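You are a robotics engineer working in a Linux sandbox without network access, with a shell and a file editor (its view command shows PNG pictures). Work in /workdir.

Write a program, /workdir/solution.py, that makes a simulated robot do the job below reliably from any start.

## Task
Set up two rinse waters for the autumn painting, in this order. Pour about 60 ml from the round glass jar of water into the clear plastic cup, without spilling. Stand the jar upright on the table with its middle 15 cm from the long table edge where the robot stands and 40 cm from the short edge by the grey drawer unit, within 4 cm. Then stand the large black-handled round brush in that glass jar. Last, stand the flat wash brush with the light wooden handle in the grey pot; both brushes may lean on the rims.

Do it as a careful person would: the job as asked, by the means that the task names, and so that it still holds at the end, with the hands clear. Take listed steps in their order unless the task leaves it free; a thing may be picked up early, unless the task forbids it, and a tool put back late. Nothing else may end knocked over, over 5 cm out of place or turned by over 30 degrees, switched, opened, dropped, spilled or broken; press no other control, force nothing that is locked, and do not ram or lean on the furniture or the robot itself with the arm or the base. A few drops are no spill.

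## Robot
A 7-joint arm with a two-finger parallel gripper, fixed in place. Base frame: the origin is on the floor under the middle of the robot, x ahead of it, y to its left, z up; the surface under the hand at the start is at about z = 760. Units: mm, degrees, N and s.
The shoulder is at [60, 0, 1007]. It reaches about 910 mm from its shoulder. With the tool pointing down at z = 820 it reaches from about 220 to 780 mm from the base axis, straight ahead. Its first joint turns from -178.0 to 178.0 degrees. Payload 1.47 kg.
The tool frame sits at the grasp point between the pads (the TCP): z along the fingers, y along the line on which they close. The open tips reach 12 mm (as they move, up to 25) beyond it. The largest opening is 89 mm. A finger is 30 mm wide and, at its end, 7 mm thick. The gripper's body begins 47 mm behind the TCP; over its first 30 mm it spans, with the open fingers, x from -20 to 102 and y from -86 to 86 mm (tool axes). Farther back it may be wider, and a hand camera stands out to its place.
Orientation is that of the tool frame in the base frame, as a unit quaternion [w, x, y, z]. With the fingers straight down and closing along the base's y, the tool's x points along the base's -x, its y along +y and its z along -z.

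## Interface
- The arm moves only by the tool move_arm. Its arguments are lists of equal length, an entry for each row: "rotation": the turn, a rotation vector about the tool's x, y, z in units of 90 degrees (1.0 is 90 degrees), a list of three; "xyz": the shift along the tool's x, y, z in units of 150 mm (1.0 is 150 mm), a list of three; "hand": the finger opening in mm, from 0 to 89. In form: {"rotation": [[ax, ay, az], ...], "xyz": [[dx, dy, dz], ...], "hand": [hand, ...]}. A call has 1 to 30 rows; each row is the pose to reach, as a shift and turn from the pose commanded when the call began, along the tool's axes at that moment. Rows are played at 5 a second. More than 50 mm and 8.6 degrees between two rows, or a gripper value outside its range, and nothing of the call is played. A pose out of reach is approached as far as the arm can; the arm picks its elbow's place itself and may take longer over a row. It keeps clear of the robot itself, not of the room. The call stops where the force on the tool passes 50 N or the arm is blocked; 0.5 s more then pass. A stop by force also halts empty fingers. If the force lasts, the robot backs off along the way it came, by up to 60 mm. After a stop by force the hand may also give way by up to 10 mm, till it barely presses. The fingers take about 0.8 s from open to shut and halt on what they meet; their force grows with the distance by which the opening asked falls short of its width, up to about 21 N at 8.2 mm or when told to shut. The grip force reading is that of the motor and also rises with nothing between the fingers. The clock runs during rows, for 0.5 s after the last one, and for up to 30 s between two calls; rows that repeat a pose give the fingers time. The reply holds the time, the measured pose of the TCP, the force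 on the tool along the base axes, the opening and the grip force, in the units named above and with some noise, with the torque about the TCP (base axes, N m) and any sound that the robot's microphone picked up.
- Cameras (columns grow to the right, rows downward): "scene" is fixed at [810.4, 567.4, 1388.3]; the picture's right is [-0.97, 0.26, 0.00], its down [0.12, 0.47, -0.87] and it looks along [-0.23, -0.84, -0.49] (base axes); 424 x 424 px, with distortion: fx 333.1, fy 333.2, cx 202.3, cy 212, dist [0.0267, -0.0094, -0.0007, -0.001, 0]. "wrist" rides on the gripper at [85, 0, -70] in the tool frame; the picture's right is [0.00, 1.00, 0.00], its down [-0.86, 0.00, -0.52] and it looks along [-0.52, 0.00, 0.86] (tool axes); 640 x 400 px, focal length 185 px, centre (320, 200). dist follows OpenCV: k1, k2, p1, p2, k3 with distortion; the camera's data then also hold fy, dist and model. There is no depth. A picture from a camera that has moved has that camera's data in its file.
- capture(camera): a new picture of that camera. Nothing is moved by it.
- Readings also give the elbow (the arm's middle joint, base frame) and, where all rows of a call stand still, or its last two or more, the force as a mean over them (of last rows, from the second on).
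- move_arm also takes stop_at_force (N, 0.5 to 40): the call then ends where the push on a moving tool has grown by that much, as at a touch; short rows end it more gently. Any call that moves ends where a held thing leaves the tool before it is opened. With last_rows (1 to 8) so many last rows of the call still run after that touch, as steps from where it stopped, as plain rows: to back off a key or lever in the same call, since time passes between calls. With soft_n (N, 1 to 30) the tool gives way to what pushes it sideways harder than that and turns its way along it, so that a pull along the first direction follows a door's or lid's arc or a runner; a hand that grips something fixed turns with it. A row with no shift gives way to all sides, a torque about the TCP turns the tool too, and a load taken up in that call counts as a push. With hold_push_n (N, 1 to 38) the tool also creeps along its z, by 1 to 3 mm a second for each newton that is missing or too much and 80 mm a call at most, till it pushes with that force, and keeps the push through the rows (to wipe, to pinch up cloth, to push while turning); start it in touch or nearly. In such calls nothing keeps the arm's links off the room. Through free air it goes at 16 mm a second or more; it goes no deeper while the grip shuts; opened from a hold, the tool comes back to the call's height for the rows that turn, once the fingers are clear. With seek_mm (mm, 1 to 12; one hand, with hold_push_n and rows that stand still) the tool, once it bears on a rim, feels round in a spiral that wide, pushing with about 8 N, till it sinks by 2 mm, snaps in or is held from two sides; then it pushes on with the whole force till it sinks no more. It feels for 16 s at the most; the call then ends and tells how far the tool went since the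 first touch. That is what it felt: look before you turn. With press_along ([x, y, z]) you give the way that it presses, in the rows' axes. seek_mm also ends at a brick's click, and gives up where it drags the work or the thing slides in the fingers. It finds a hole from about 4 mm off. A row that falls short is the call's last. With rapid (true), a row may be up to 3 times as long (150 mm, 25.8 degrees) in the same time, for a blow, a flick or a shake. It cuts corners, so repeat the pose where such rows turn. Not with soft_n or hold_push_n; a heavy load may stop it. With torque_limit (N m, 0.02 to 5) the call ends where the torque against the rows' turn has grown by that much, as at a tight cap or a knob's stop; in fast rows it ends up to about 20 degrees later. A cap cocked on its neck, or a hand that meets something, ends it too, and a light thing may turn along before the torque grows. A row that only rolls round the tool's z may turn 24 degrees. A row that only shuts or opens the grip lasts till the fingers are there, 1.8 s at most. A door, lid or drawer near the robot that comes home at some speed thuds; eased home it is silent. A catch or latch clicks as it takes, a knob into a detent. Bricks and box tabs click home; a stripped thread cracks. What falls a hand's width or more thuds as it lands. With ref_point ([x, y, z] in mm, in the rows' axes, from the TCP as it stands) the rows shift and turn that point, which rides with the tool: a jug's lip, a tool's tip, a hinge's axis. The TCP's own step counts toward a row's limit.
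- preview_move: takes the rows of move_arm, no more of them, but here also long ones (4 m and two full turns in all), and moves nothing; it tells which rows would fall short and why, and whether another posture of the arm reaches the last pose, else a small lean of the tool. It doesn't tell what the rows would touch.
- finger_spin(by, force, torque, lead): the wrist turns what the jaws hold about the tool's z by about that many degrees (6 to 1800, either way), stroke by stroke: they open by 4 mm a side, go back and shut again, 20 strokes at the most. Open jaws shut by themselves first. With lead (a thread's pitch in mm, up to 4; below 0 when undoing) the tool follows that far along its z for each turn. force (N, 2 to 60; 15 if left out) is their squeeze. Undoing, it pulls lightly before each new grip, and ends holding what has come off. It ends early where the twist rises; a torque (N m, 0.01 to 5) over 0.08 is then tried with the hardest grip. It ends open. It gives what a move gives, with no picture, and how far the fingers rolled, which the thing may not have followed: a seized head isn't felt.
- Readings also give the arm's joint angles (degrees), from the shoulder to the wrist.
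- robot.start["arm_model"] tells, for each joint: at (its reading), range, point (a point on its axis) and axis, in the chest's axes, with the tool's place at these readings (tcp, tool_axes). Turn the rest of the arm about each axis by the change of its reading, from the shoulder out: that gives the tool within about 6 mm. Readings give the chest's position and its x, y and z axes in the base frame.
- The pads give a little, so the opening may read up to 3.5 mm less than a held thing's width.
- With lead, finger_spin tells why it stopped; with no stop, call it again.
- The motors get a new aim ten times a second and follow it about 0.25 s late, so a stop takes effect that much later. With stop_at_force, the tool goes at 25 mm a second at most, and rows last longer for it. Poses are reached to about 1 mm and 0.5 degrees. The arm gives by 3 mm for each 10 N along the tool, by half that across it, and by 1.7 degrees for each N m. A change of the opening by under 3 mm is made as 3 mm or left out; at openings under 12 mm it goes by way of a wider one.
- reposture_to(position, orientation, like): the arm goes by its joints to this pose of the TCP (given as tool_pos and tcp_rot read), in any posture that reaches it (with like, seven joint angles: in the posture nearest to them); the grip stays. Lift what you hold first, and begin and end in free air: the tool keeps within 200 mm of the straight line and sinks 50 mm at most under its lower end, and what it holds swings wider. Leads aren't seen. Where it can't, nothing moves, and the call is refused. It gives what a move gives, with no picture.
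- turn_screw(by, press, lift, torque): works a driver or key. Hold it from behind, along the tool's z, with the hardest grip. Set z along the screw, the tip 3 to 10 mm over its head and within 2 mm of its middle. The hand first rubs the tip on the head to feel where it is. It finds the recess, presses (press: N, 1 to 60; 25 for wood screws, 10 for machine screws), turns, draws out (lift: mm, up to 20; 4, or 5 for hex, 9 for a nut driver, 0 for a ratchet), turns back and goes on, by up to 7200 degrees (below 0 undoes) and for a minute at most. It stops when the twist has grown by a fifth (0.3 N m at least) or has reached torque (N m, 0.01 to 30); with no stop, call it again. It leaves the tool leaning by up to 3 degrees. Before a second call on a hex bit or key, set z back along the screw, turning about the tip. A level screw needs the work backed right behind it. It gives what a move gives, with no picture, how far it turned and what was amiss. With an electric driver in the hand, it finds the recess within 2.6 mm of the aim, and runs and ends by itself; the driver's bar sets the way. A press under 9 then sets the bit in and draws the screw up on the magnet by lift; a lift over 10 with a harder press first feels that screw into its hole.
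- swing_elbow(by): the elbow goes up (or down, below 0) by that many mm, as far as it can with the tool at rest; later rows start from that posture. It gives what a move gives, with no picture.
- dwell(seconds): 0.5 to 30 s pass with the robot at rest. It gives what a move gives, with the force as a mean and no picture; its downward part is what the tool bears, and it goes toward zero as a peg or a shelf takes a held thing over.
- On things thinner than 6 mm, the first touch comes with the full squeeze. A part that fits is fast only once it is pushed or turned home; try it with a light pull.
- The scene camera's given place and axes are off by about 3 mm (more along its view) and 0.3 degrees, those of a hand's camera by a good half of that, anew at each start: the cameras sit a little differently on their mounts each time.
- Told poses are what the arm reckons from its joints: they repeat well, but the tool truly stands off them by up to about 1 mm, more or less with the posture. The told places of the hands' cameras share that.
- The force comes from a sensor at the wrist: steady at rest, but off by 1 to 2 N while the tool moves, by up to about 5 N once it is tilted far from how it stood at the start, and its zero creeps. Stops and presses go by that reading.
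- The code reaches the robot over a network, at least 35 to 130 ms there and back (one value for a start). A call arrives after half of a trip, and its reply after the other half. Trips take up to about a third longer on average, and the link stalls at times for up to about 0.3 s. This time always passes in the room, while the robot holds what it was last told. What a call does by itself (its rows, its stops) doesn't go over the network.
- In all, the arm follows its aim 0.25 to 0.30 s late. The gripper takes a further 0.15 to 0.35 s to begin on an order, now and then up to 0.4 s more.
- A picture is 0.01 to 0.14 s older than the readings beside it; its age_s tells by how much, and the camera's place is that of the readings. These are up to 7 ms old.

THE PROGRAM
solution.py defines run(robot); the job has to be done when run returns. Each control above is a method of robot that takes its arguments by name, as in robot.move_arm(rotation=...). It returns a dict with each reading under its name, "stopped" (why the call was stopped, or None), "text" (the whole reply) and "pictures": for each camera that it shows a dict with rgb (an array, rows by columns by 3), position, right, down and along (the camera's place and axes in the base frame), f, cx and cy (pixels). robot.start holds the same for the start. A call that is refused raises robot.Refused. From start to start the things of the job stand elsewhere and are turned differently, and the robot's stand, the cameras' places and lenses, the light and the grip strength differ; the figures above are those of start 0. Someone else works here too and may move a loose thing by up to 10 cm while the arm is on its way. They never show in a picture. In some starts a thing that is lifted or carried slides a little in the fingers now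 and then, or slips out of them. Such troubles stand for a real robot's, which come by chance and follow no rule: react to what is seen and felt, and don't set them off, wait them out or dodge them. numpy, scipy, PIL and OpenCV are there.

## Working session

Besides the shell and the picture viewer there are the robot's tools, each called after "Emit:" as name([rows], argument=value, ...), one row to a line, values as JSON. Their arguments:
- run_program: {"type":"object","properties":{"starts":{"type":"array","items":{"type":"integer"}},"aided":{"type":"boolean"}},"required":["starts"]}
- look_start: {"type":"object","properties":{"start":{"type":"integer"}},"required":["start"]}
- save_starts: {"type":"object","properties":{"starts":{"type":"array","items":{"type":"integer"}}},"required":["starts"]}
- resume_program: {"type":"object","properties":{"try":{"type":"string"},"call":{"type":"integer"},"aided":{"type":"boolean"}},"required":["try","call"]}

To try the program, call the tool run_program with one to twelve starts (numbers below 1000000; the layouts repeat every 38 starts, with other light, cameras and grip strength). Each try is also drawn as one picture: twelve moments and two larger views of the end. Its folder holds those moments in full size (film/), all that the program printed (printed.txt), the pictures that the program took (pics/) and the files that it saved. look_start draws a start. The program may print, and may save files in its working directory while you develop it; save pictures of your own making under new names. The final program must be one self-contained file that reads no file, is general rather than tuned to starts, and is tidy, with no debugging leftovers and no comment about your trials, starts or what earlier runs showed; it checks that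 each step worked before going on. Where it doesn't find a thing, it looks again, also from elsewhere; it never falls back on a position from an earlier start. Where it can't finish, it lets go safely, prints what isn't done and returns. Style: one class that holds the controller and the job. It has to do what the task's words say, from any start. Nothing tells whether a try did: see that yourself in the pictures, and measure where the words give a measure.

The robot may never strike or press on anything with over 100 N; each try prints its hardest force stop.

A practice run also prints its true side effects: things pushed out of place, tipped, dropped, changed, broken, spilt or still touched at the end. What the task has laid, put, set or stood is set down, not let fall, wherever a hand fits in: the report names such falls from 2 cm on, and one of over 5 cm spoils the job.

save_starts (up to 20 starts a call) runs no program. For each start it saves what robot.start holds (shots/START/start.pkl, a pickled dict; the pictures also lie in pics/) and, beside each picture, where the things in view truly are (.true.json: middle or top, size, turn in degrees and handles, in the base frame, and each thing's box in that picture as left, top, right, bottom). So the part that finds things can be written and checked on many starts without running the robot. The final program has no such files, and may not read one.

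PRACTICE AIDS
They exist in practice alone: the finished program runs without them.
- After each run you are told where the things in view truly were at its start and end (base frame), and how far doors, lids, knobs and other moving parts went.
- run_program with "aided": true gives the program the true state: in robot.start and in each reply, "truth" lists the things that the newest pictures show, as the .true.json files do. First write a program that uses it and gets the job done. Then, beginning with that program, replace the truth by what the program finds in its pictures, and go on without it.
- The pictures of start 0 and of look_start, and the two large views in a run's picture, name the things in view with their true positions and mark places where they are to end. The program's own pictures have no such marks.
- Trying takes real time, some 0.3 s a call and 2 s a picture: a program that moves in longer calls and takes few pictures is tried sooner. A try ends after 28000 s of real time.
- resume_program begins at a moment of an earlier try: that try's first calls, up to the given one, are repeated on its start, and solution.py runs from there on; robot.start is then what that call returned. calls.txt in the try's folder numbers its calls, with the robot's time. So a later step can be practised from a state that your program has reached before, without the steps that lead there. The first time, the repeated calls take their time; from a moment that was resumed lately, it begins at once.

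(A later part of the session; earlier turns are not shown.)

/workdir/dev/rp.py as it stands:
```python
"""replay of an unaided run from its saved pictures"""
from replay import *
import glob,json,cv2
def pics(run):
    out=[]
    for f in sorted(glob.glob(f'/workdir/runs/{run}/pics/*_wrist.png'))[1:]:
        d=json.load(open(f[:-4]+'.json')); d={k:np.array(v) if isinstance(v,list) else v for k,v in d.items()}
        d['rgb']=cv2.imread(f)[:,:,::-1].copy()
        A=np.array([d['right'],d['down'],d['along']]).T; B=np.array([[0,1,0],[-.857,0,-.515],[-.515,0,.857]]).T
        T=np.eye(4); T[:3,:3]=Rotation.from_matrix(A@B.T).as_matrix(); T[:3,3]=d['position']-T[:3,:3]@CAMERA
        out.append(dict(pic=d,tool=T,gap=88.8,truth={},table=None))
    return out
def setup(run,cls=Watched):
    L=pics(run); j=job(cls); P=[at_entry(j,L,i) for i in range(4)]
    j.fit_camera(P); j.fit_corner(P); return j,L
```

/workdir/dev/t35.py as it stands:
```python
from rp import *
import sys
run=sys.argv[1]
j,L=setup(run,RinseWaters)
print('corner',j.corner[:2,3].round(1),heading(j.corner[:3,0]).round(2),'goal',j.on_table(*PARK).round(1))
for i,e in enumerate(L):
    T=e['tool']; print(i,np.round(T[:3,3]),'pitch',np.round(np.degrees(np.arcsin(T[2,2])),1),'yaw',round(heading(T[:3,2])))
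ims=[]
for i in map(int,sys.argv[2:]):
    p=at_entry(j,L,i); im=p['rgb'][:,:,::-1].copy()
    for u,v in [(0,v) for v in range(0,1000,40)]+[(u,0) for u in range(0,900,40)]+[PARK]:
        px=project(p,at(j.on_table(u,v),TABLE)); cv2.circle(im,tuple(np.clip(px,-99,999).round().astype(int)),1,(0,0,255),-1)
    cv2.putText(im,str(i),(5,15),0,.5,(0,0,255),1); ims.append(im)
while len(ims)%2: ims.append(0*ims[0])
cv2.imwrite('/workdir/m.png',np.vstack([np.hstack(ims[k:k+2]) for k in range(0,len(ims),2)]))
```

View /workdir/m2.png

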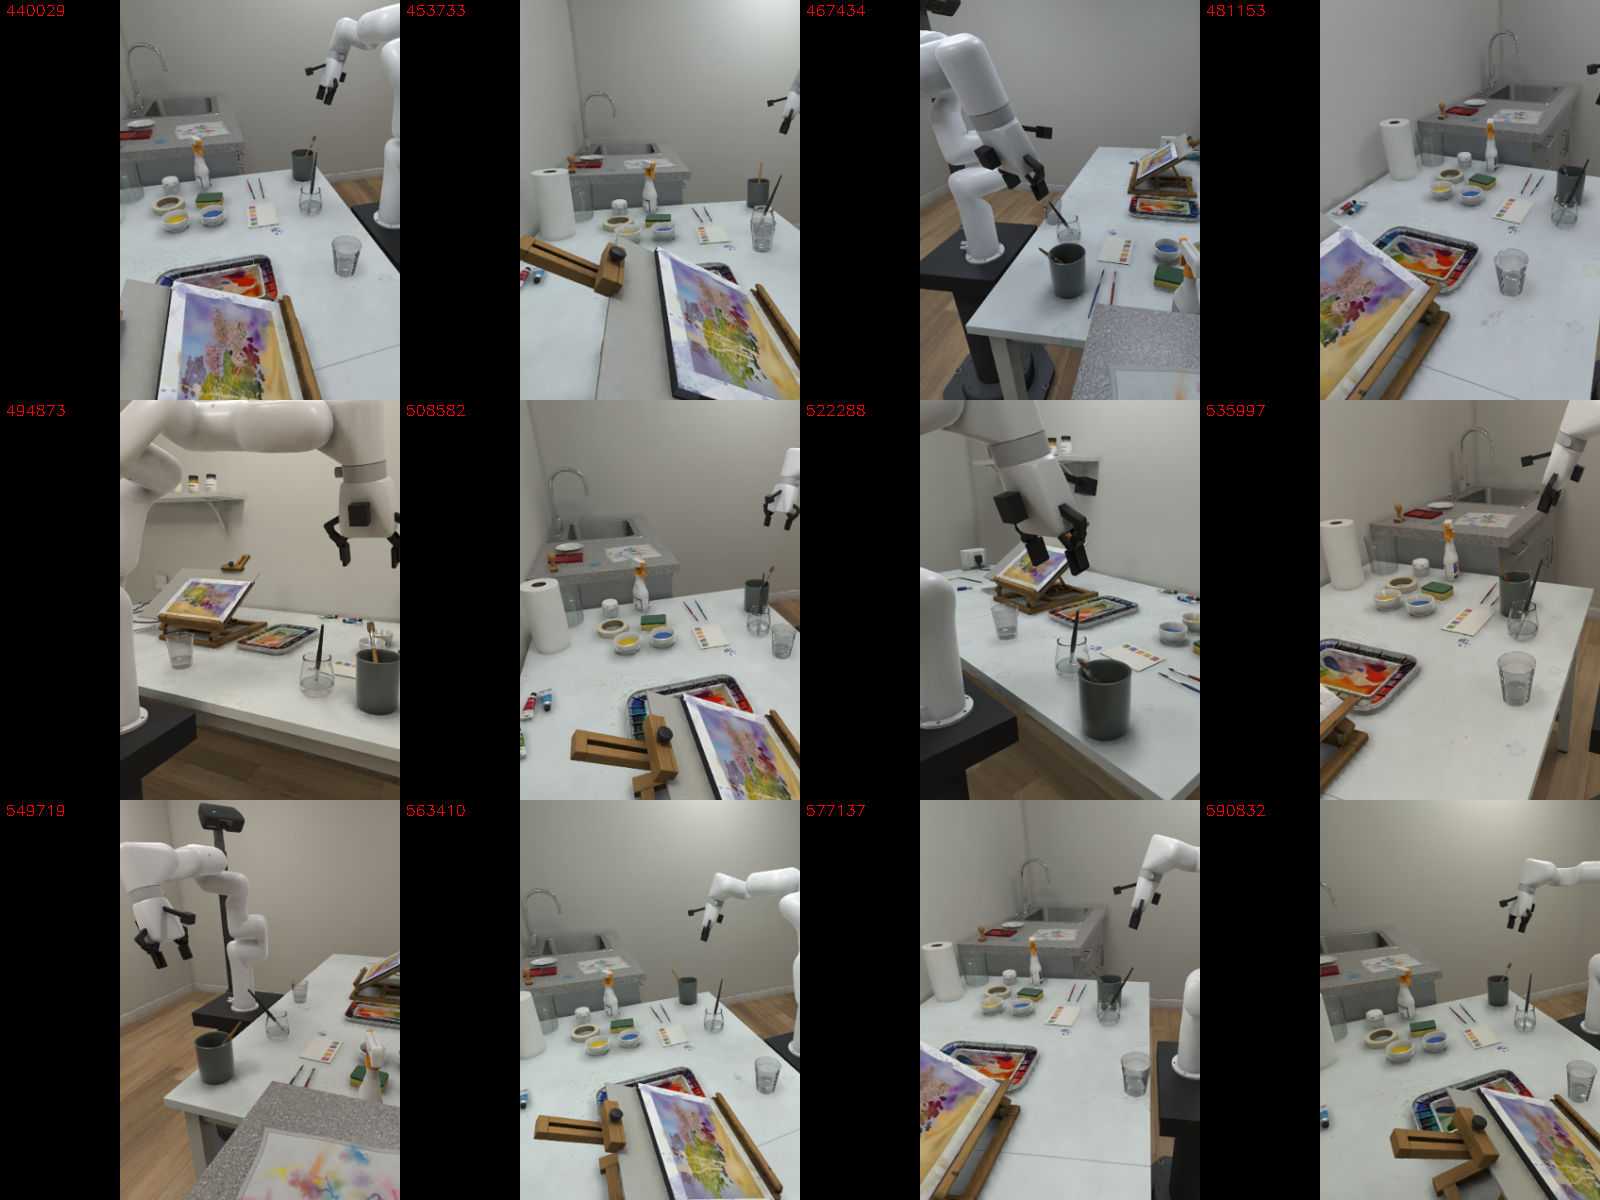

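View /workdir/m.png

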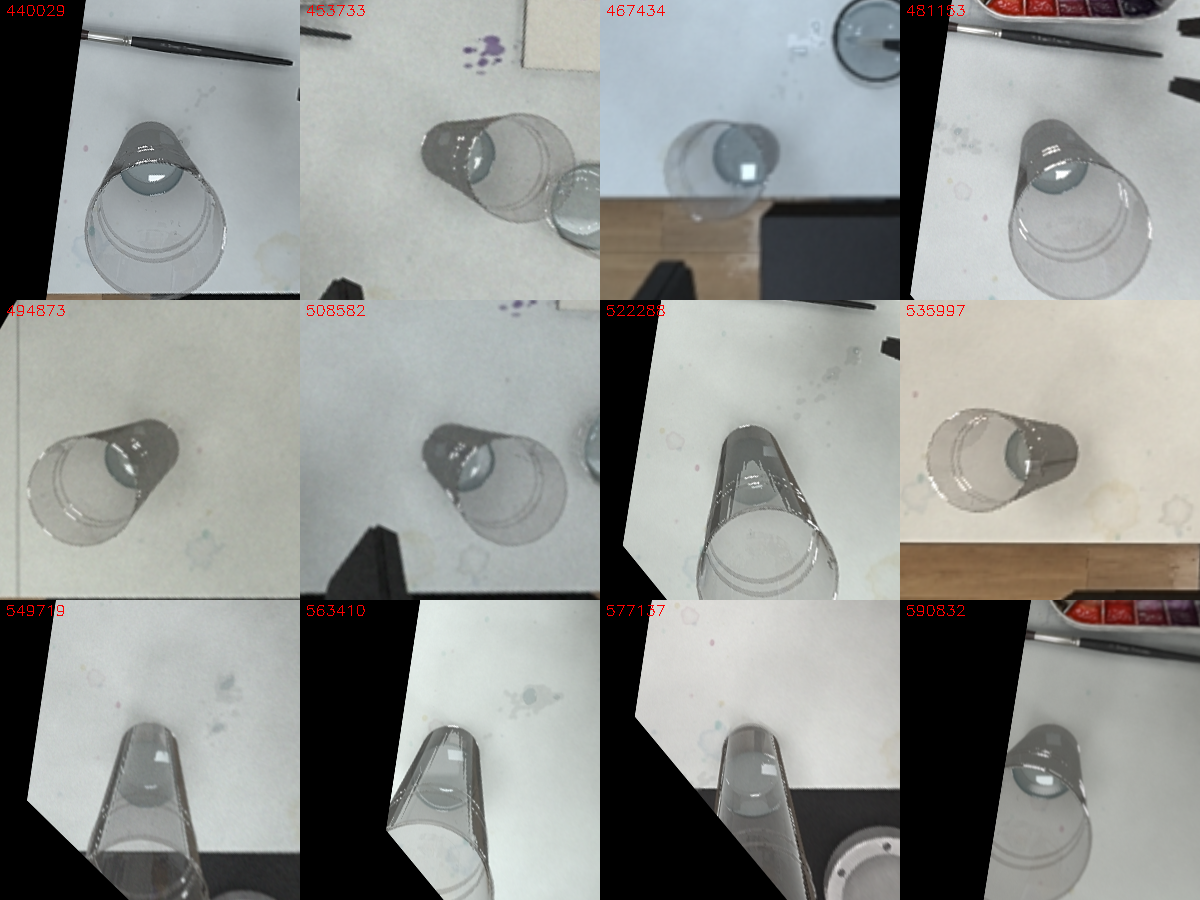

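Emit:
run_program(starts=[604542,618261,631980,645699,659380,673099,686818,700539,714220,727940,741660,755379])

```text
start 604542: the program ran to its end; ended at 193 s after 105 calls; force stops 0; side effects: none; picture: runs/033_start604542/film.png
truly, at the start (base frame, mm): glass water jar middle [943.0, 16.0, 808.0], turned 151.0 degrees; clear plastic cup middle [377.0, -277.0, 808.0], turned -123.0 degrees; painting table front top [325.0, 80.0, 760.0], turned -90.0 degrees; large round brush middle [517.0, -75.0, 766.0], turned 82.0 degrees; flat wash brush middle [580.0, -650.0, 766.0], turned 86.0 degrees; grey brush pot middle [328.0, -712.0, 820.0], turned 7.0 degrees
truly, at the end (base frame, mm): glass water jar middle [340.0, -408.0, 808.0], turned 154.0 degrees; clear plastic cup middle [377.0, -277.0, 808.0], turned -123.0 degrees; painting table front top [325.0, 80.0, 760.0], turned -90.0 degrees; large round brush middle [319.0, -432.0, 866.0], turned 46.0 degrees; flat wash brush middle [347.0, -719.0, 854.0], turned -16.0 degrees; grey brush pot middle [328.0, -712.0, 820.0], turned 7.0 degrees; rigger brush middle [490.0, -650.0, 763.0], turned 88.0 degrees; fine round brush middle [535.0, -650.0, 763.0], turned 93.0 degrees
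truly, parts that move: easel top clamp slides from 0 (shut) to 85 (open) mm: -0 at the start, -0 to -0 on the way, -0 at the end; easel prop turns from 0 (shut) to -30 (open) degrees: 0.2 at the start, 0.2 to 0.2 on the way, 0.2 at the end; easel frame turns from 33 (shut) to 60 (open) degrees: 33.2 at the start, 33.2 to 33.2 on the way, 33.2 at the end; water spray bottle trigger turns from 0 (shut) to 20 (open) degrees: -0 at the start, -0 to -0 on the way, -0 at the end; dial turns from 0 (shut) to 355 (open) degrees: 0 at the start, 0 to 0 on the way, 0 at the end
Done, with about 59 ml in the cup.

start 618261: the program ran to its end; ended at 216 s after 105 calls; force stops 0; side effects: none; picture: runs/033_start618261/film.png
truly, at the start (base frame, mm): glass water jar middle [787.0, -150.0, 808.0], turned -8.0 degrees; clear plastic cup middle [268.0, -50.0, 808.0], turned 116.0 degrees; painting table front top [325.0, 230.0, 760.0], turned -90.0 degrees; large round brush middle [517.0, 75.0, 766.0], turned 82.0 degrees; flat wash brush middle [448.0, -417.0, 766.0], turned -89.0 degrees; grey brush pot middle [285.0, -416.0, 820.0], turned 102.0 degrees; autumn painting middle [648.0, 347.0, 898.0], turned -90.0 degrees; easel frame middle [654.0, 334.0, 887.0], turned to 33.2 degrees (shut 33.0, open 60.0)
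truly, at the end (base frame, mm): glass water jar middle [340.0, -256.0, 808.0], turned -92.0 degrees; clear plastic cup middle [268.0, -50.0, 808.0], turned 116.0 degrees; painting table front top [325.0, 230.0, 760.0], turned -90.0 degrees; large round brush middle [316.0, -277.0, 866.0], turned 44.0 degrees; flat wash brush middle [272.0, -432.0, 854.0], turned -135.0 degrees; grey brush pot middle [285.0, -416.0, 820.0], turned 102.0 degrees
truly, parts that move: easel frame turns from 33 (shut) to 60 (open) degrees: 33.2 at the start, 33.2 to 33.2 on the way, 33.2 at the end; water spray bottle trigger turns from 0 (shut) to 20 (open) degrees: -0 at the start, -0 to -0 on the way, -0 at the end; dial turns from 0 (shut) to 355 (open) degrees: 0 at the start, 0 to 0 on the way, 0 at the end; easel top clamp slides from 0 (shut) to 85 (open) mm: -0 at the start, -0 to -0 on the way, -0 at the end
Done, with about 61 ml in the cup.

start 631980: the program ran to its end; ended at 224 s after 106 calls; force stops 0; side effects: none; picture: runs/033_start631980/film.png
truly, at the start (base frame, mm): glass water jar middle [764.0, -199.0, 808.0], turned 20.0 degrees; clear plastic cup middle [474.0, 86.0, 808.0], turned 140.0 degrees; painting table front top [375.0, 180.0, 760.0], turned -90.0 degrees; large round brush middle [567.0, 25.0, 766.0], turned 82.0 degrees; flat wash brush middle [648.0, -551.0, 766.0], turned 104.0 degrees; grey brush pot middle [306.0, -446.0, 820.0], turned -104.0 degrees; autumn painting middle [698.0, 297.0, 898.0], turned -90.0 degrees; easel frame middle [704.0, 284.0, 887.0], turned to 33.2 degrees (shut 33.0, open 60.0)
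truly, at the end (base frame, mm): glass water jar middle [396.0, -266.0, 814.0], turned -122.0 degrees; clear plastic cup middle [474.0, 86.0, 808.0], turned 140.0 degrees; painting table front top [375.0, 180.0, 760.0], turned -90.0 degrees; large round brush middle [383.0, -322.0, 845.0], turned 77.0 degrees; flat wash brush middle [287.0, -455.0, 854.0], turned -151.0 degrees; grey brush pot middle [306.0, -446.0, 820.0], turned -104.0 degrees
truly, parts that move: easel frame turns from 33 (shut) to 60 (open) degrees: 33.2 at the start, 33.2 to 33.2 on the way, 33.2 at the end; easel prop turns from 0 (shut) to -30 (open) degrees: 0.2 at the start, 0.2 to 0.2 on the way, 0.2 at the end; easel top clamp slides from 0 (shut) to 85 (open) mm: -0 at the start, -0 to -0 on the way, -0 at the end; water spray bottle trigger turns from 0 (shut) to 20 (open) degrees: -0 at the start, -0 to -0 on the way, -0 at the end; dial turns from 0 (shut) to 355 (open) degrees: 0 at the start, 0 to 0 on the way, 0 at the end
Done, with about 58 ml in the cup.

start 645699: the program ran to its end; ended at 310 s after 136 calls; force stops 0; side effects: none; picture: runs/033_start645699/film.png
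truly, at the start (base frame, mm): glass water jar middle [757.0, -146.0, 808.0], turned 5.0 degrees; clear plastic cup middle [297.0, 130.0, 808.0], turned 9.0 degrees; painting table front top [325.0, 230.0, 760.0], turned -90.0 degrees; large round brush middle [517.0, 75.0, 766.0], turned 82.0 degrees; flat wash brush middle [580.0, -500.0, 766.0], turned 86.0 degrees; grey brush pot middle [237.0, -423.0, 820.0], turned 3.0 degrees
truly, at the end (base frame, mm): glass water jar middle [341.0, -260.0, 808.0], turned 8.0 degrees; clear plastic cup middle [297.0, 130.0, 808.0], turned 9.0 degrees; painting table front top [325.0, 230.0, 760.0], turned -90.0 degrees; large round brush middle [318.0, -282.0, 866.0], turned 46.0 degrees; flat wash brush middle [217.0, -426.0, 854.0], turned -165.0 degrees; grey brush pot middle [237.0, -423.0, 820.0], turned 3.0 degrees
truly, parts that move: water spray bottle trigger turns from 0 (shut) to 20 (open) degrees: -0 at the start, -0 to -0 on the way, -0 at the end; dial turns from 0 (shut) to 355 (open) degrees: 0 at the start, 0 to 0 on the way, 0 at the end; easel frame turns from 33 (shut) to 60 (open) degrees: 33.2 at the start, 33.2 to 33.2 on the way, 33.2 at the end; easel top clamp slides from 0 (shut) to 85 (open) mm: -0 at the start, -0 to -0 on the way, -0 at the end
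Setback: the arm took another posture than planned
Setback: no clear way was found for the jar
Done, with about 59 ml in the cup.

start 659380: the program ran to its end; ended at 324 s after 141 calls; force stops 0; side effects: none; picture: runs/033_start659380/film.png
truly, at the start (base frame, mm): glass water jar middle [742.0, -187.0, 808.0], turned -79.0 degrees; clear plastic cup middle [263.0, -94.0, 808.0], turned 163.0 degrees; painting table front top [325.0, 180.0, 760.0], turned -90.0 degrees; large round brush middle [517.0, 25.0, 766.0], turned 82.0 degrees; flat wash brush middle [580.0, -550.0, 766.0], turned 86.0 degrees; grey brush pot middle [392.0, -618.0, 820.0], turned 138.0 degrees; colour swatch panel middle [520.0, -340.0, 762.0], turned -93.0 degrees
truly, at the end (base frame, mm): glass water jar middle [339.0, -309.0, 808.0], turned -51.0 degrees; clear plastic cup middle [263.0, -94.0, 808.0], turned 163.0 degrees; painting table front top [325.0, 180.0, 760.0], turned -90.0 degrees; large round brush middle [318.0, -333.0, 866.0], turned 46.0 degrees; flat wash brush middle [415.0, -618.0, 854.0], turned 0.0 degrees; grey brush pot middle [395.0, -618.0, 820.0], turned 138.0 degrees; rigger brush middle [490.0, -550.0, 763.0], turned 88.0 degrees; fine round brush middle [535.0, -550.0, 763.0], turned 93.0 degrees; water spray bottle trigger middle [710.0, -601.0, 940.0], turned to -0.0 degrees (shut 0.0, open 20.0)
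truly, parts that move: water spray bottle trigger turns from 0 (shut) to 20 (open) degrees: -0 at the start, -0 to -0 on the way, -0 at the end; easel frame turns from 33 (shut) to 60 (open) degrees: 33.2 at the start, 33.2 to 33.2 on the way, 33.2 at the end; dial turns from 0 (shut) to 355 (open) degrees: 0 at the start, 0 to 0 on the way, 0 at the end; easel top clamp slides from 0 (shut) to 85 (open) mm: -0 at the start, -0 to -0 on the way, -0 at the end
Setback: the jar slid too far in the fingers
Done, with about 62 ml in the cup.

start 673099: the program ran to its end; ended at 238 s after 117 calls; force stops 0; side effects: none; picture: runs/033_start673099/film.png
truly, at the start (base frame, mm): glass water jar middle [903.0, -209.0, 808.0], turned 34.0 degrees; clear plastic cup middle [356.0, 127.0, 808.0], turned -164.0 degrees; painting table front top [325.0, 180.0, 760.0], turned -90.0 degrees; large round brush middle [517.0, 25.0, 766.0], turned 82.0 degrees; flat wash brush middle [580.0, -550.0, 766.0], turned 86.0 degrees; grey brush pot middle [338.0, -617.0, 820.0], turned 163.0 degrees
truly, at the end (base frame, mm): glass water jar middle [338.0, -311.0, 808.0], turned 98.0 degrees; clear plastic cup middle [356.0, 127.0, 808.0], turned -164.0 degrees; painting table front top [325.0, 180.0, 760.0], turned -90.0 degrees; large round brush middle [316.0, -333.0, 865.0], turned 45.0 degrees; flat wash brush middle [359.0, -617.0, 854.0], turned 1.0 degrees; grey brush pot middle [339.0, -617.0, 820.0], turned 163.0 degrees; rigger brush middle [490.0, -550.0, 763.0], turned 88.0 degrees; fine round brush middle [535.0, -550.0, 763.0], turned 93.0 degrees
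truly, parts that move: water spray bottle trigger turns from 0 (shut) to 20 (open) degrees: -0 at the start, -0 to -0 on the way, -0 at the end; easel frame turns from 33 (shut) to 60 (open) degrees: 33.2 at the start, 33.2 to 33.2 on the way, 33.2 at the end; dial turns from 0 (shut) to 355 (open) degrees: 0 at the start, 0 to 0 on the way, 0 at the end
Setback: the round brush is not where it was
Done, with about 60 ml in the cup.

start 686818: the program ran to its end; ended at 233 s after 111 calls; force stops 0; side effects: none; picture: runs/033_start686818/film.png
truly, at the start (base frame, mm): glass water jar middle [906.0, 79.0, 808.0], turned 134.0 degrees; clear plastic cup middle [254.0, 140.0, 808.0], turned -4.0 degrees; painting table front top [325.0, 480.0, 760.0], turned -90.0 degrees; large round brush middle [517.0, 325.0, 766.0], turned 82.0 degrees; flat wash brush middle [585.0, -321.0, 766.0], turned 80.0 degrees; grey brush pot middle [356.0, -293.0, 820.0], turned -161.0 degrees; water spray bottle trigger middle [709.0, -301.0, 940.0], turned to -0.0 degrees (shut 0.0, open 20.0); colour swatch panel middle [520.0, -40.0, 762.0], turned -93.0 degrees; rigger brush middle [490.0, -250.0, 763.0], turned 88.0 degrees; fine round brush middle [535.0, -250.0, 763.0], turned 93.0 degrees
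truly, at the end (base frame, mm): glass water jar middle [341.0, -6.0, 808.0], turned -147.0 degrees; clear plastic cup middle [254.0, 140.0, 808.0], turned -4.0 degrees; painting table front top [325.0, 480.0, 760.0], turned -90.0 degrees; large round brush middle [325.0, -33.0, 865.0], turned 59.0 degrees; flat wash brush middle [333.0, -306.0, 854.0], turned -150.0 degrees; grey brush pot middle [351.0, -297.0, 820.0], turned -154.0 degrees; rigger brush middle [490.0, -250.0, 763.0], turned 88.0 degrees; fine round brush middle [535.0, -250.0, 763.0], turned 93.0 degrees
truly, parts that move: water spray bottle trigger turns from 0 (shut) to 20 (open) degrees: -0 at the start, -0 to -0 on the way, -0 at the end; easel frame turns from 33 (shut) to 60 (open) degrees: 33.2 at the start, 33.2 to 33.2 on the way, 33.2 at the end; easel top clamp slides from 0 (shut) to 85 (open) mm: -0 at the start, -0 to -0 on the way, -0 at the end; dial turns from 0 (shut) to 355 (open) degrees: 0 at the start, 0 to 0 on the way, 0 at the end
Setback: the arm took another posture than planned
Done, with about 61 ml in the cup.

start 700539: the program ran to its end; ended at 200 s after 105 calls; force stops 0; side effects: none; picture: runs/033_start700539/film.png
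truly, at the start (base frame, mm): glass water jar middle [944.0, -21.0, 808.0], turned -166.0 degrees; clear plastic cup middle [351.0, -147.0, 808.0], turned 122.0 degrees; painting table front top [325.0, 80.0, 760.0], turned -90.0 degrees; large round brush middle [517.0, -75.0, 766.0], turned 82.0 degrees; flat wash brush middle [580.0, -650.0, 766.0], turned 86.0 degrees; grey brush pot middle [325.0, -689.0, 820.0], turned -67.0 degrees
truly, at the end (base frame, mm): glass water jar middle [339.0, -408.0, 808.0], turned -177.0 degrees; clear plastic cup middle [351.0, -147.0, 808.0], turned 122.0 degrees; painting table front top [325.0, 80.0, 760.0], turned -90.0 degrees; large round brush middle [317.0, -431.0, 866.0], turned 46.0 degrees; flat wash brush middle [345.0, -691.0, 854.0], turned -1.0 degrees; grey brush pot middle [325.0, -689.0, 820.0], turned -67.0 degrees; rigger brush middle [490.0, -650.0, 763.0], turned 88.0 degrees
truly, parts that move: easel top clamp slides from 0 (shut) to 85 (open) mm: -0 at the start, -0 to -0 on the way, -0 at the end; easel frame turns from 33 (shut) to 60 (open) degrees: 33.2 at the start, 33.2 to 33.2 on the way, 33.2 at the end; easel prop turns from 0 (shut) to -30 (open) degrees: 0.2 at the start, 0.2 to 0.2 on the way, 0.2 at the end; water spray bottle trigger turns from 0 (shut) to 20 (open) degrees: -0 at the start, -0 to -0 on the way, -0 at the end; dial turns from 0 (shut) to 355 (open) degrees: 0 at the start, 0 to 0 on the way, 0 at the end
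Done, with about 60 ml in the cup.

start 714220: the program ran to its end; ended at 221 s after 106 calls; force stops 0; side effects: none; picture: runs/033_start714220/film.png
truly, at the start (base frame, mm): glass water jar middle [958.0, -8.0, 808.0], turned -129.0 degrees; clear plastic cup middle [318.0, 10.0, 808.0], turned 72.0 degrees; painting table front top [325.0, 180.0, 760.0], turned -90.0 degrees; large round brush middle [517.0, 25.0, 766.0], turned 82.0 degrees; flat wash brush middle [580.0, -550.0, 766.0], turned 86.0 degrees; grey brush pot middle [366.0, -608.0, 820.0], turned 11.0 degrees
truly, at the end (base frame, mm): glass water jar middle [340.0, -308.0, 808.0], turned -68.0 degrees; clear plastic cup middle [318.0, 10.0, 808.0], turned 72.0 degrees; painting table front top [325.0, 180.0, 760.0], turned -90.0 degrees; large round brush middle [317.0, -330.0, 866.0], turned 46.0 degrees; flat wash brush middle [386.0, -609.0, 854.0], turned 0.0 degrees; grey brush pot middle [366.0, -608.0, 820.0], turned 11.0 degrees; rigger brush middle [490.0, -550.0, 763.0], turned 88.0 degrees; fine round brush middle [535.0, -550.0, 763.0], turned 93.0 degrees
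truly, parts that move: easel top clamp slides from 0 (shut) to 85 (open) mm: -0 at the start, -0 to -0 on the way, -0 at the end; easel frame turns from 33 (shut) to 60 (open) degrees: 33.2 at the start, 33.2 to 33.2 on the way, 33.2 at the end; easel prop turns from 0 (shut) to -30 (open) degrees: 0.2 at the start, 0.2 to 0.2 on the way, 0.2 at the end; water spray bottle trigger turns from 0 (shut) to 20 (open) degrees: -0 at the start, -0 to -0 on the way, -0 at the end; dial turns from 0 (shut) to 355 (open) degrees: 0 at the start, 0 to 0 on the way, 0 at the end
Done, with about 61 ml in the cup.

start 727940: the program ran to its end; ended at 236 s after 117 calls; force stops 0; side effects: none; picture: runs/033_start727940/film.png
truly, at the start (base frame, mm): glass water jar middle [779.0, -261.0, 808.0], turned -57.0 degrees; clear plastic cup middle [244.0, -142.0, 808.0], turned -15.0 degrees; painting table front top [325.0, 130.0, 760.0], turned -90.0 degrees; large round brush middle [517.0, -25.0, 766.0], turned 82.0 degrees; flat wash brush middle [580.0, -600.0, 766.0], turned 86.0 degrees; grey brush pot middle [241.0, -529.0, 820.0], turned -160.0 degrees
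truly, at the end (base frame, mm): glass water jar middle [341.0, -358.0, 808.0], turned -142.0 degrees; clear plastic cup middle [244.0, -142.0, 808.0], turned -15.0 degrees; painting table front top [325.0, 130.0, 760.0], turned -90.0 degrees; large round brush middle [317.0, -379.0, 866.0], turned 45.0 degrees; flat wash brush middle [261.0, -533.0, 854.0], turned 0.0 degrees; grey brush pot middle [241.0, -529.0, 820.0], turned -160.0 degrees
truly, parts that move: water spray bottle trigger turns from 0 (shut) to 20 (open) degrees: -0 at the start, -0 to -0 on the way, -0 at the end; easel frame turns from 33 (shut) to 60 (open) degrees: 33.2 at the start, 33.2 to 33.2 on the way, 33.2 at the end; easel top clamp slides from 0 (shut) to 85 (open) mm: -0 at the start, -0 to -0 on the way, -0 at the end; easel prop turns from 0 (shut) to -30 (open) degrees: 0.2 at the start, 0.2 to 0.2 on the way, 0.2 at the end; dial turns from 0 (shut) to 355 (open) degrees: 0 at the start, 0 to 0 on the way, 0 at the end
Setback: the flat brush is not where it was
Done, with about 62 ml in the cup.

start 741660: the program ran to its end; ended at 228 s after 105 calls; force stops 0; side effects: none; picture: runs/033_start741660/film.png
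truly, at the start (base frame, mm): glass water jar middle [929.0, -89.0, 808.0], turned 60.0 degrees; clear plastic cup middle [366.0, 65.0, 808.0], turned 59.0 degrees; painting table front top [325.0, 180.0, 760.0], turned -90.0 degrees; large round brush middle [517.0, 25.0, 766.0], turned 82.0 degrees; flat wash brush middle [566.0, -575.0, 766.0], turned 89.0 degrees; grey brush pot middle [338.0, -551.0, 820.0], turned -77.0 degrees; colour swatch panel middle [520.0, -340.0, 762.0], turned -93.0 degrees; rigger brush middle [490.0, -550.0, 763.0], turned 88.0 degrees
truly, at the end (base frame, mm): glass water jar middle [342.0, -309.0, 808.0], turned 126.0 degrees; clear plastic cup middle [366.0, 65.0, 808.0], turned 59.0 degrees; painting table front top [325.0, 180.0, 760.0], turned -90.0 degrees; large round brush middle [320.0, -332.0, 865.0], turned 45.0 degrees; flat wash brush middle [358.0, -552.0, 854.0], turned 1.0 degrees; grey brush pot middle [338.0, -551.0, 820.0], turned -77.0 degrees; rigger brush middle [490.0, -550.0, 763.0], turned 88.0 degrees; fine round brush middle [535.0, -550.0, 763.0], turned 93.0 degrees
truly, parts that move: easel top clamp slides from 0 (shut) to 85 (open) mm: -0 at the start, -0 to -0 on the way, -0 at the end; easel frame turns from 33 (shut) to 60 (open) degrees: 33.2 at the start, 33.2 to 33.2 on the way, 33.2 at the end; easel prop turns from 0 (shut) to -30 (open) degrees: 0.2 at the start, 0.2 to 0.2 on the way, 0.2 at the end; water spray bottle trigger turns from 0 (shut) to 20 (open) degrees: -0 at the start, -0 to -0 on the way, -0 at the end; dial turns from 0 (shut) to 355 (open) degrees: 0 at the start, 0 to 0 on the way, 0 at the end
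Done, with about 56 ml in the cup.

start 755379: the program ran to its end; ended at 224 s after 118 calls; force stops 0; side effects: none; picture: runs/033_start755379/film.png
truly, at the start (base frame, mm): glass water jar middle [716.0, -281.0, 808.0], turned 79.0 degrees; clear plastic cup middle [242.0, -175.0, 808.0], turned 65.0 degrees; painting table front top [325.0, 130.0, 760.0], turned -90.0 degrees; large round brush middle [517.0, -25.0, 766.0], turned 82.0 degrees; flat wash brush middle [580.0, -600.0, 766.0], turned 86.0 degrees; grey brush pot middle [325.0, -563.0, 820.0], turned -121.0 degrees
truly, at the end (base frame, mm): glass water jar middle [340.0, -358.0, 808.0], turned -1.0 degrees; clear plastic cup middle [242.0, -175.0, 808.0], turned 65.0 degrees; painting table front top [325.0, 130.0, 760.0], turned -90.0 degrees; large round brush middle [318.0, -381.0, 865.0], turned 47.0 degrees; flat wash brush middle [345.0, -563.0, 854.0], turned 0.0 degrees; grey brush pot middle [325.0, -563.0, 820.0], turned -121.0 degrees; rigger brush middle [490.0, -600.0, 763.0], turned 88.0 degrees
truly, parts that move: water spray bottle trigger turns from 0 (shut) to 20 (open) degrees: -0 at the start, -0 to -0 on the way, -0 at the end; easel frame turns from 33 (shut) to 60 (open) degrees: 33.2 at the start, 33.2 to 33.2 on the way, 33.2 at the end; easel prop turns from 0 (shut) to -30 (open) degrees: 0.2 at the start, 0.2 to 0.2 on the way, 0.2 at the end; dial turns from 0 (shut) to 355 (open) degrees: 0 at the start, 0 to 0 on the way, 0 at the end
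Setback: the round brush is not where it was
Done, with about 59 ml in the cup.
```

View /workdir/runs/033_start631980/film.png

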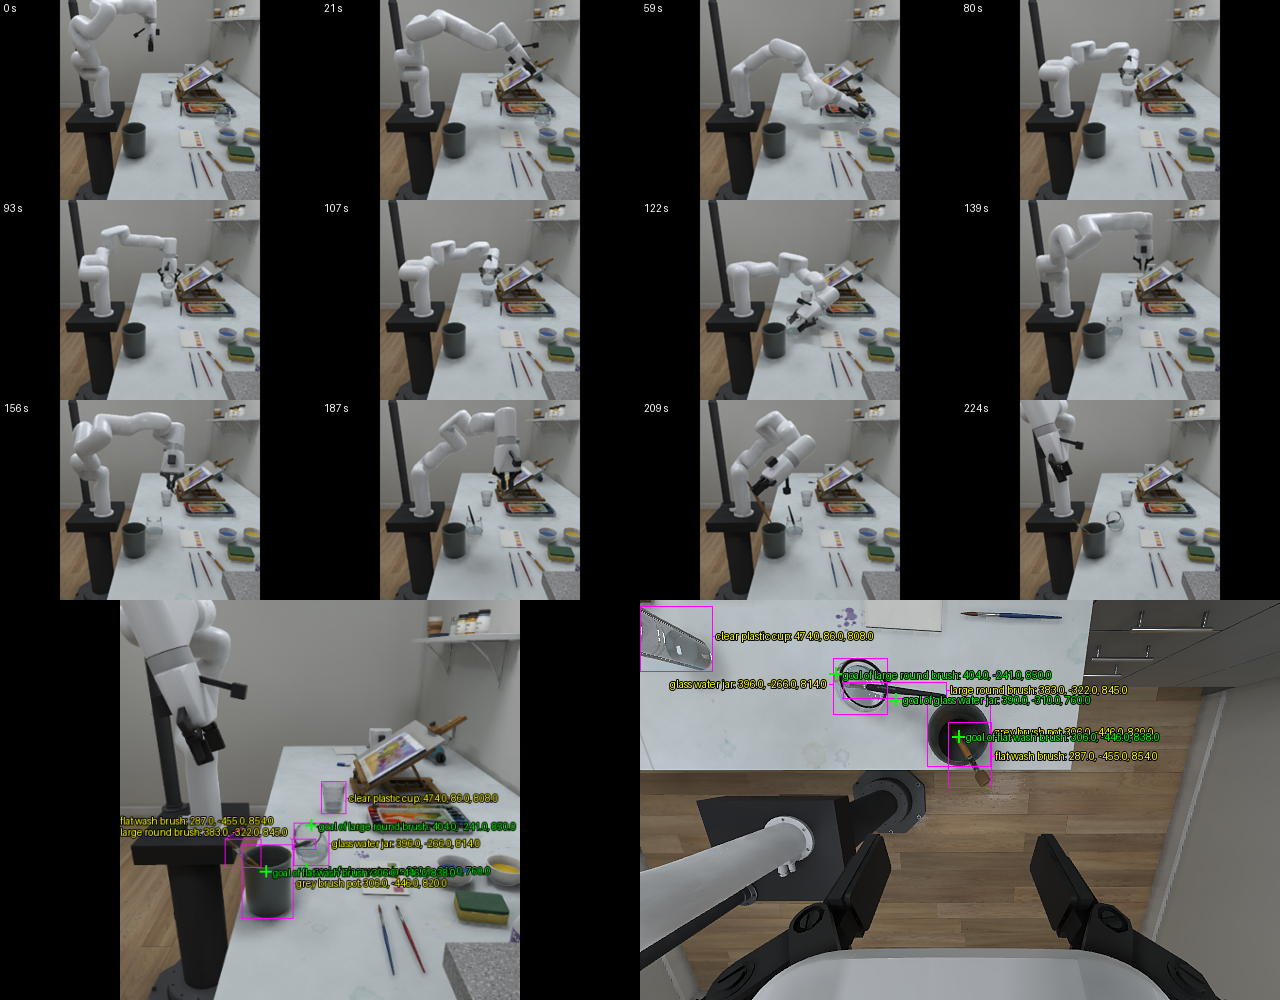

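```bash
cd /workdir/dev; python3 t35.py 033_start631980 22 23 24 27 28 29 ; sed -n 68,110p ../runs/033_start631980/calls.txt | tr '\n' ';'; ls ../runs/033_start631980/film
```

```text
corner [ 240.7 -710.4] -0.01 goal [ 390.8 -310.4]
0 [ 370.  128. 1138.] pitch -89.7 yaw -36
1 [ 400. -151. 1150.] pitch -65.2 yaw -25
2 [ 294. -511. 1079.] pitch -67.3 yaw -1
3 [ 332. -163. 1076.] pitch -67.1 yaw 59
4 [ 684. -150. 1062.] pitch -49.1 yaw 0
5 [ 653. -186.  911.] pitch -28.1 yaw -6
6 [ 708. -193.  871.] pitch -28.2 yaw -7
7 [ 759. -199.  840.] pitch -28.1 yaw -7
8 [ 759. -200.  819.] pitch -27.9 yaw -6
9 [486. 139. 953.] pitch -28.1 yaw -105
10 [491. 152. 964.] pitch -77.9 yaw -104
11 [492. 151. 914.] pitch -77.8 yaw -104
12 [492. 150. 915.] pitch -78.1 yaw -105
13 [491. 150. 915.] pitch -78.3 yaw -105
14 [ 396. -306.  958.] pitch -27.8 yaw -150
15 [ 449. -275.  987.] pitch -28.0 yaw -150
16 [ 442.   37. 1028.] pitch -67.1 yaw -24
17 [560. -31. 911.] pitch -89.7 yaw -60
18 [561. -30. 816.] pitch -89.8 yaw -65
19 [ 469. -308. 1030.] pitch -61.5 yaw -105
20 [ 381. -344. 1048.] pitch -17.5 yaw -105
21 [ 379. -352.  939.] pitch -27.1 yaw -105
22 [ 296. -308. 1106.] pitch -72.0 yaw 0
23 [ 355. -540. 1062.] pitch -49.1 yaw 0
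24 [ 610. -464.  912.] pitch -79.2 yaw -77
25 [ 630. -481.  817.] pitch -79.1 yaw -74
26 [ 372. -498. 1050.] pitch -73.0 yaw -150
27 [ 261. -472. 1061.] pitch -34.0 yaw -150
28 [ 268. -468.  929.] pitch -44.1 yaw -150
29 [ 210. -449. 1107.] pitch -72.0 yaw -1
68 155.9 s capture;69 159.8 s move_arm;70 159.9 s capture;71 162.5 s move_arm;72 162.6 s capture;73 164.7 s move_arm;74 166.8 s move_arm;75 168.3 s move_arm;76 169.6 s move_arm;77 171.2 s move_arm;78 175.3 s move_arm;79 175.4 s capture;80 180.2 s reposture_to;81 180.4 s capture;82 183.5 s move_arm;83 187.1 s move_arm;84 188.8 s move_arm;85 188.9 s capture;86 191.0 s move_arm;87 191.1 s capture;88 192.8 s move_arm;89 194.7 s move_arm;90 195.9 s move_arm;91 197.1 s move_arm;92 198.5 s move_arm;93 201.6 s move_arm;94 206.0 s move_arm;95 206.1 s capture;96 209.2 s move_arm;97 209.2 s capture;98 212.4 s move_arm;99 212.5 s capture;100 214.8 s move_arm;101 216.1 s move_arm;102 217.5 s move_arm;103 218.8 s move_arm;104 220.4 s move_arm;105 223.5 s move_arm;106 223.6 s capture;00_0s.png
01_21s.png
02_59s.png
03_80s.png
04_93s.png
05_107s.png
06_122s.png
07_139s.png
08_156s.png
09_187s.png
10_209s.png
11_224s.png
```

```bash
cd /workdir/runs/033_start631980; python3 - <<'E'
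import cv2,numpy as np,glob
I=[cv2.imread(f'film/{n}.png') for n in ('09_187s','10_209s','11_224s')]
print(I[0].shape)
I=[cv2.resize(i[i.shape[0]//4:i.shape[0]*85//100, i.shape[1]*28//100:i.shape[1]*62//100],None,fx=2,fy=2,interpolation=cv2.INTER_CUBIC) for i in I]
cv2.imwrite('/workdir/m2.png',np.hstack(I))
E
```

```text
(400, 640, 3)
```

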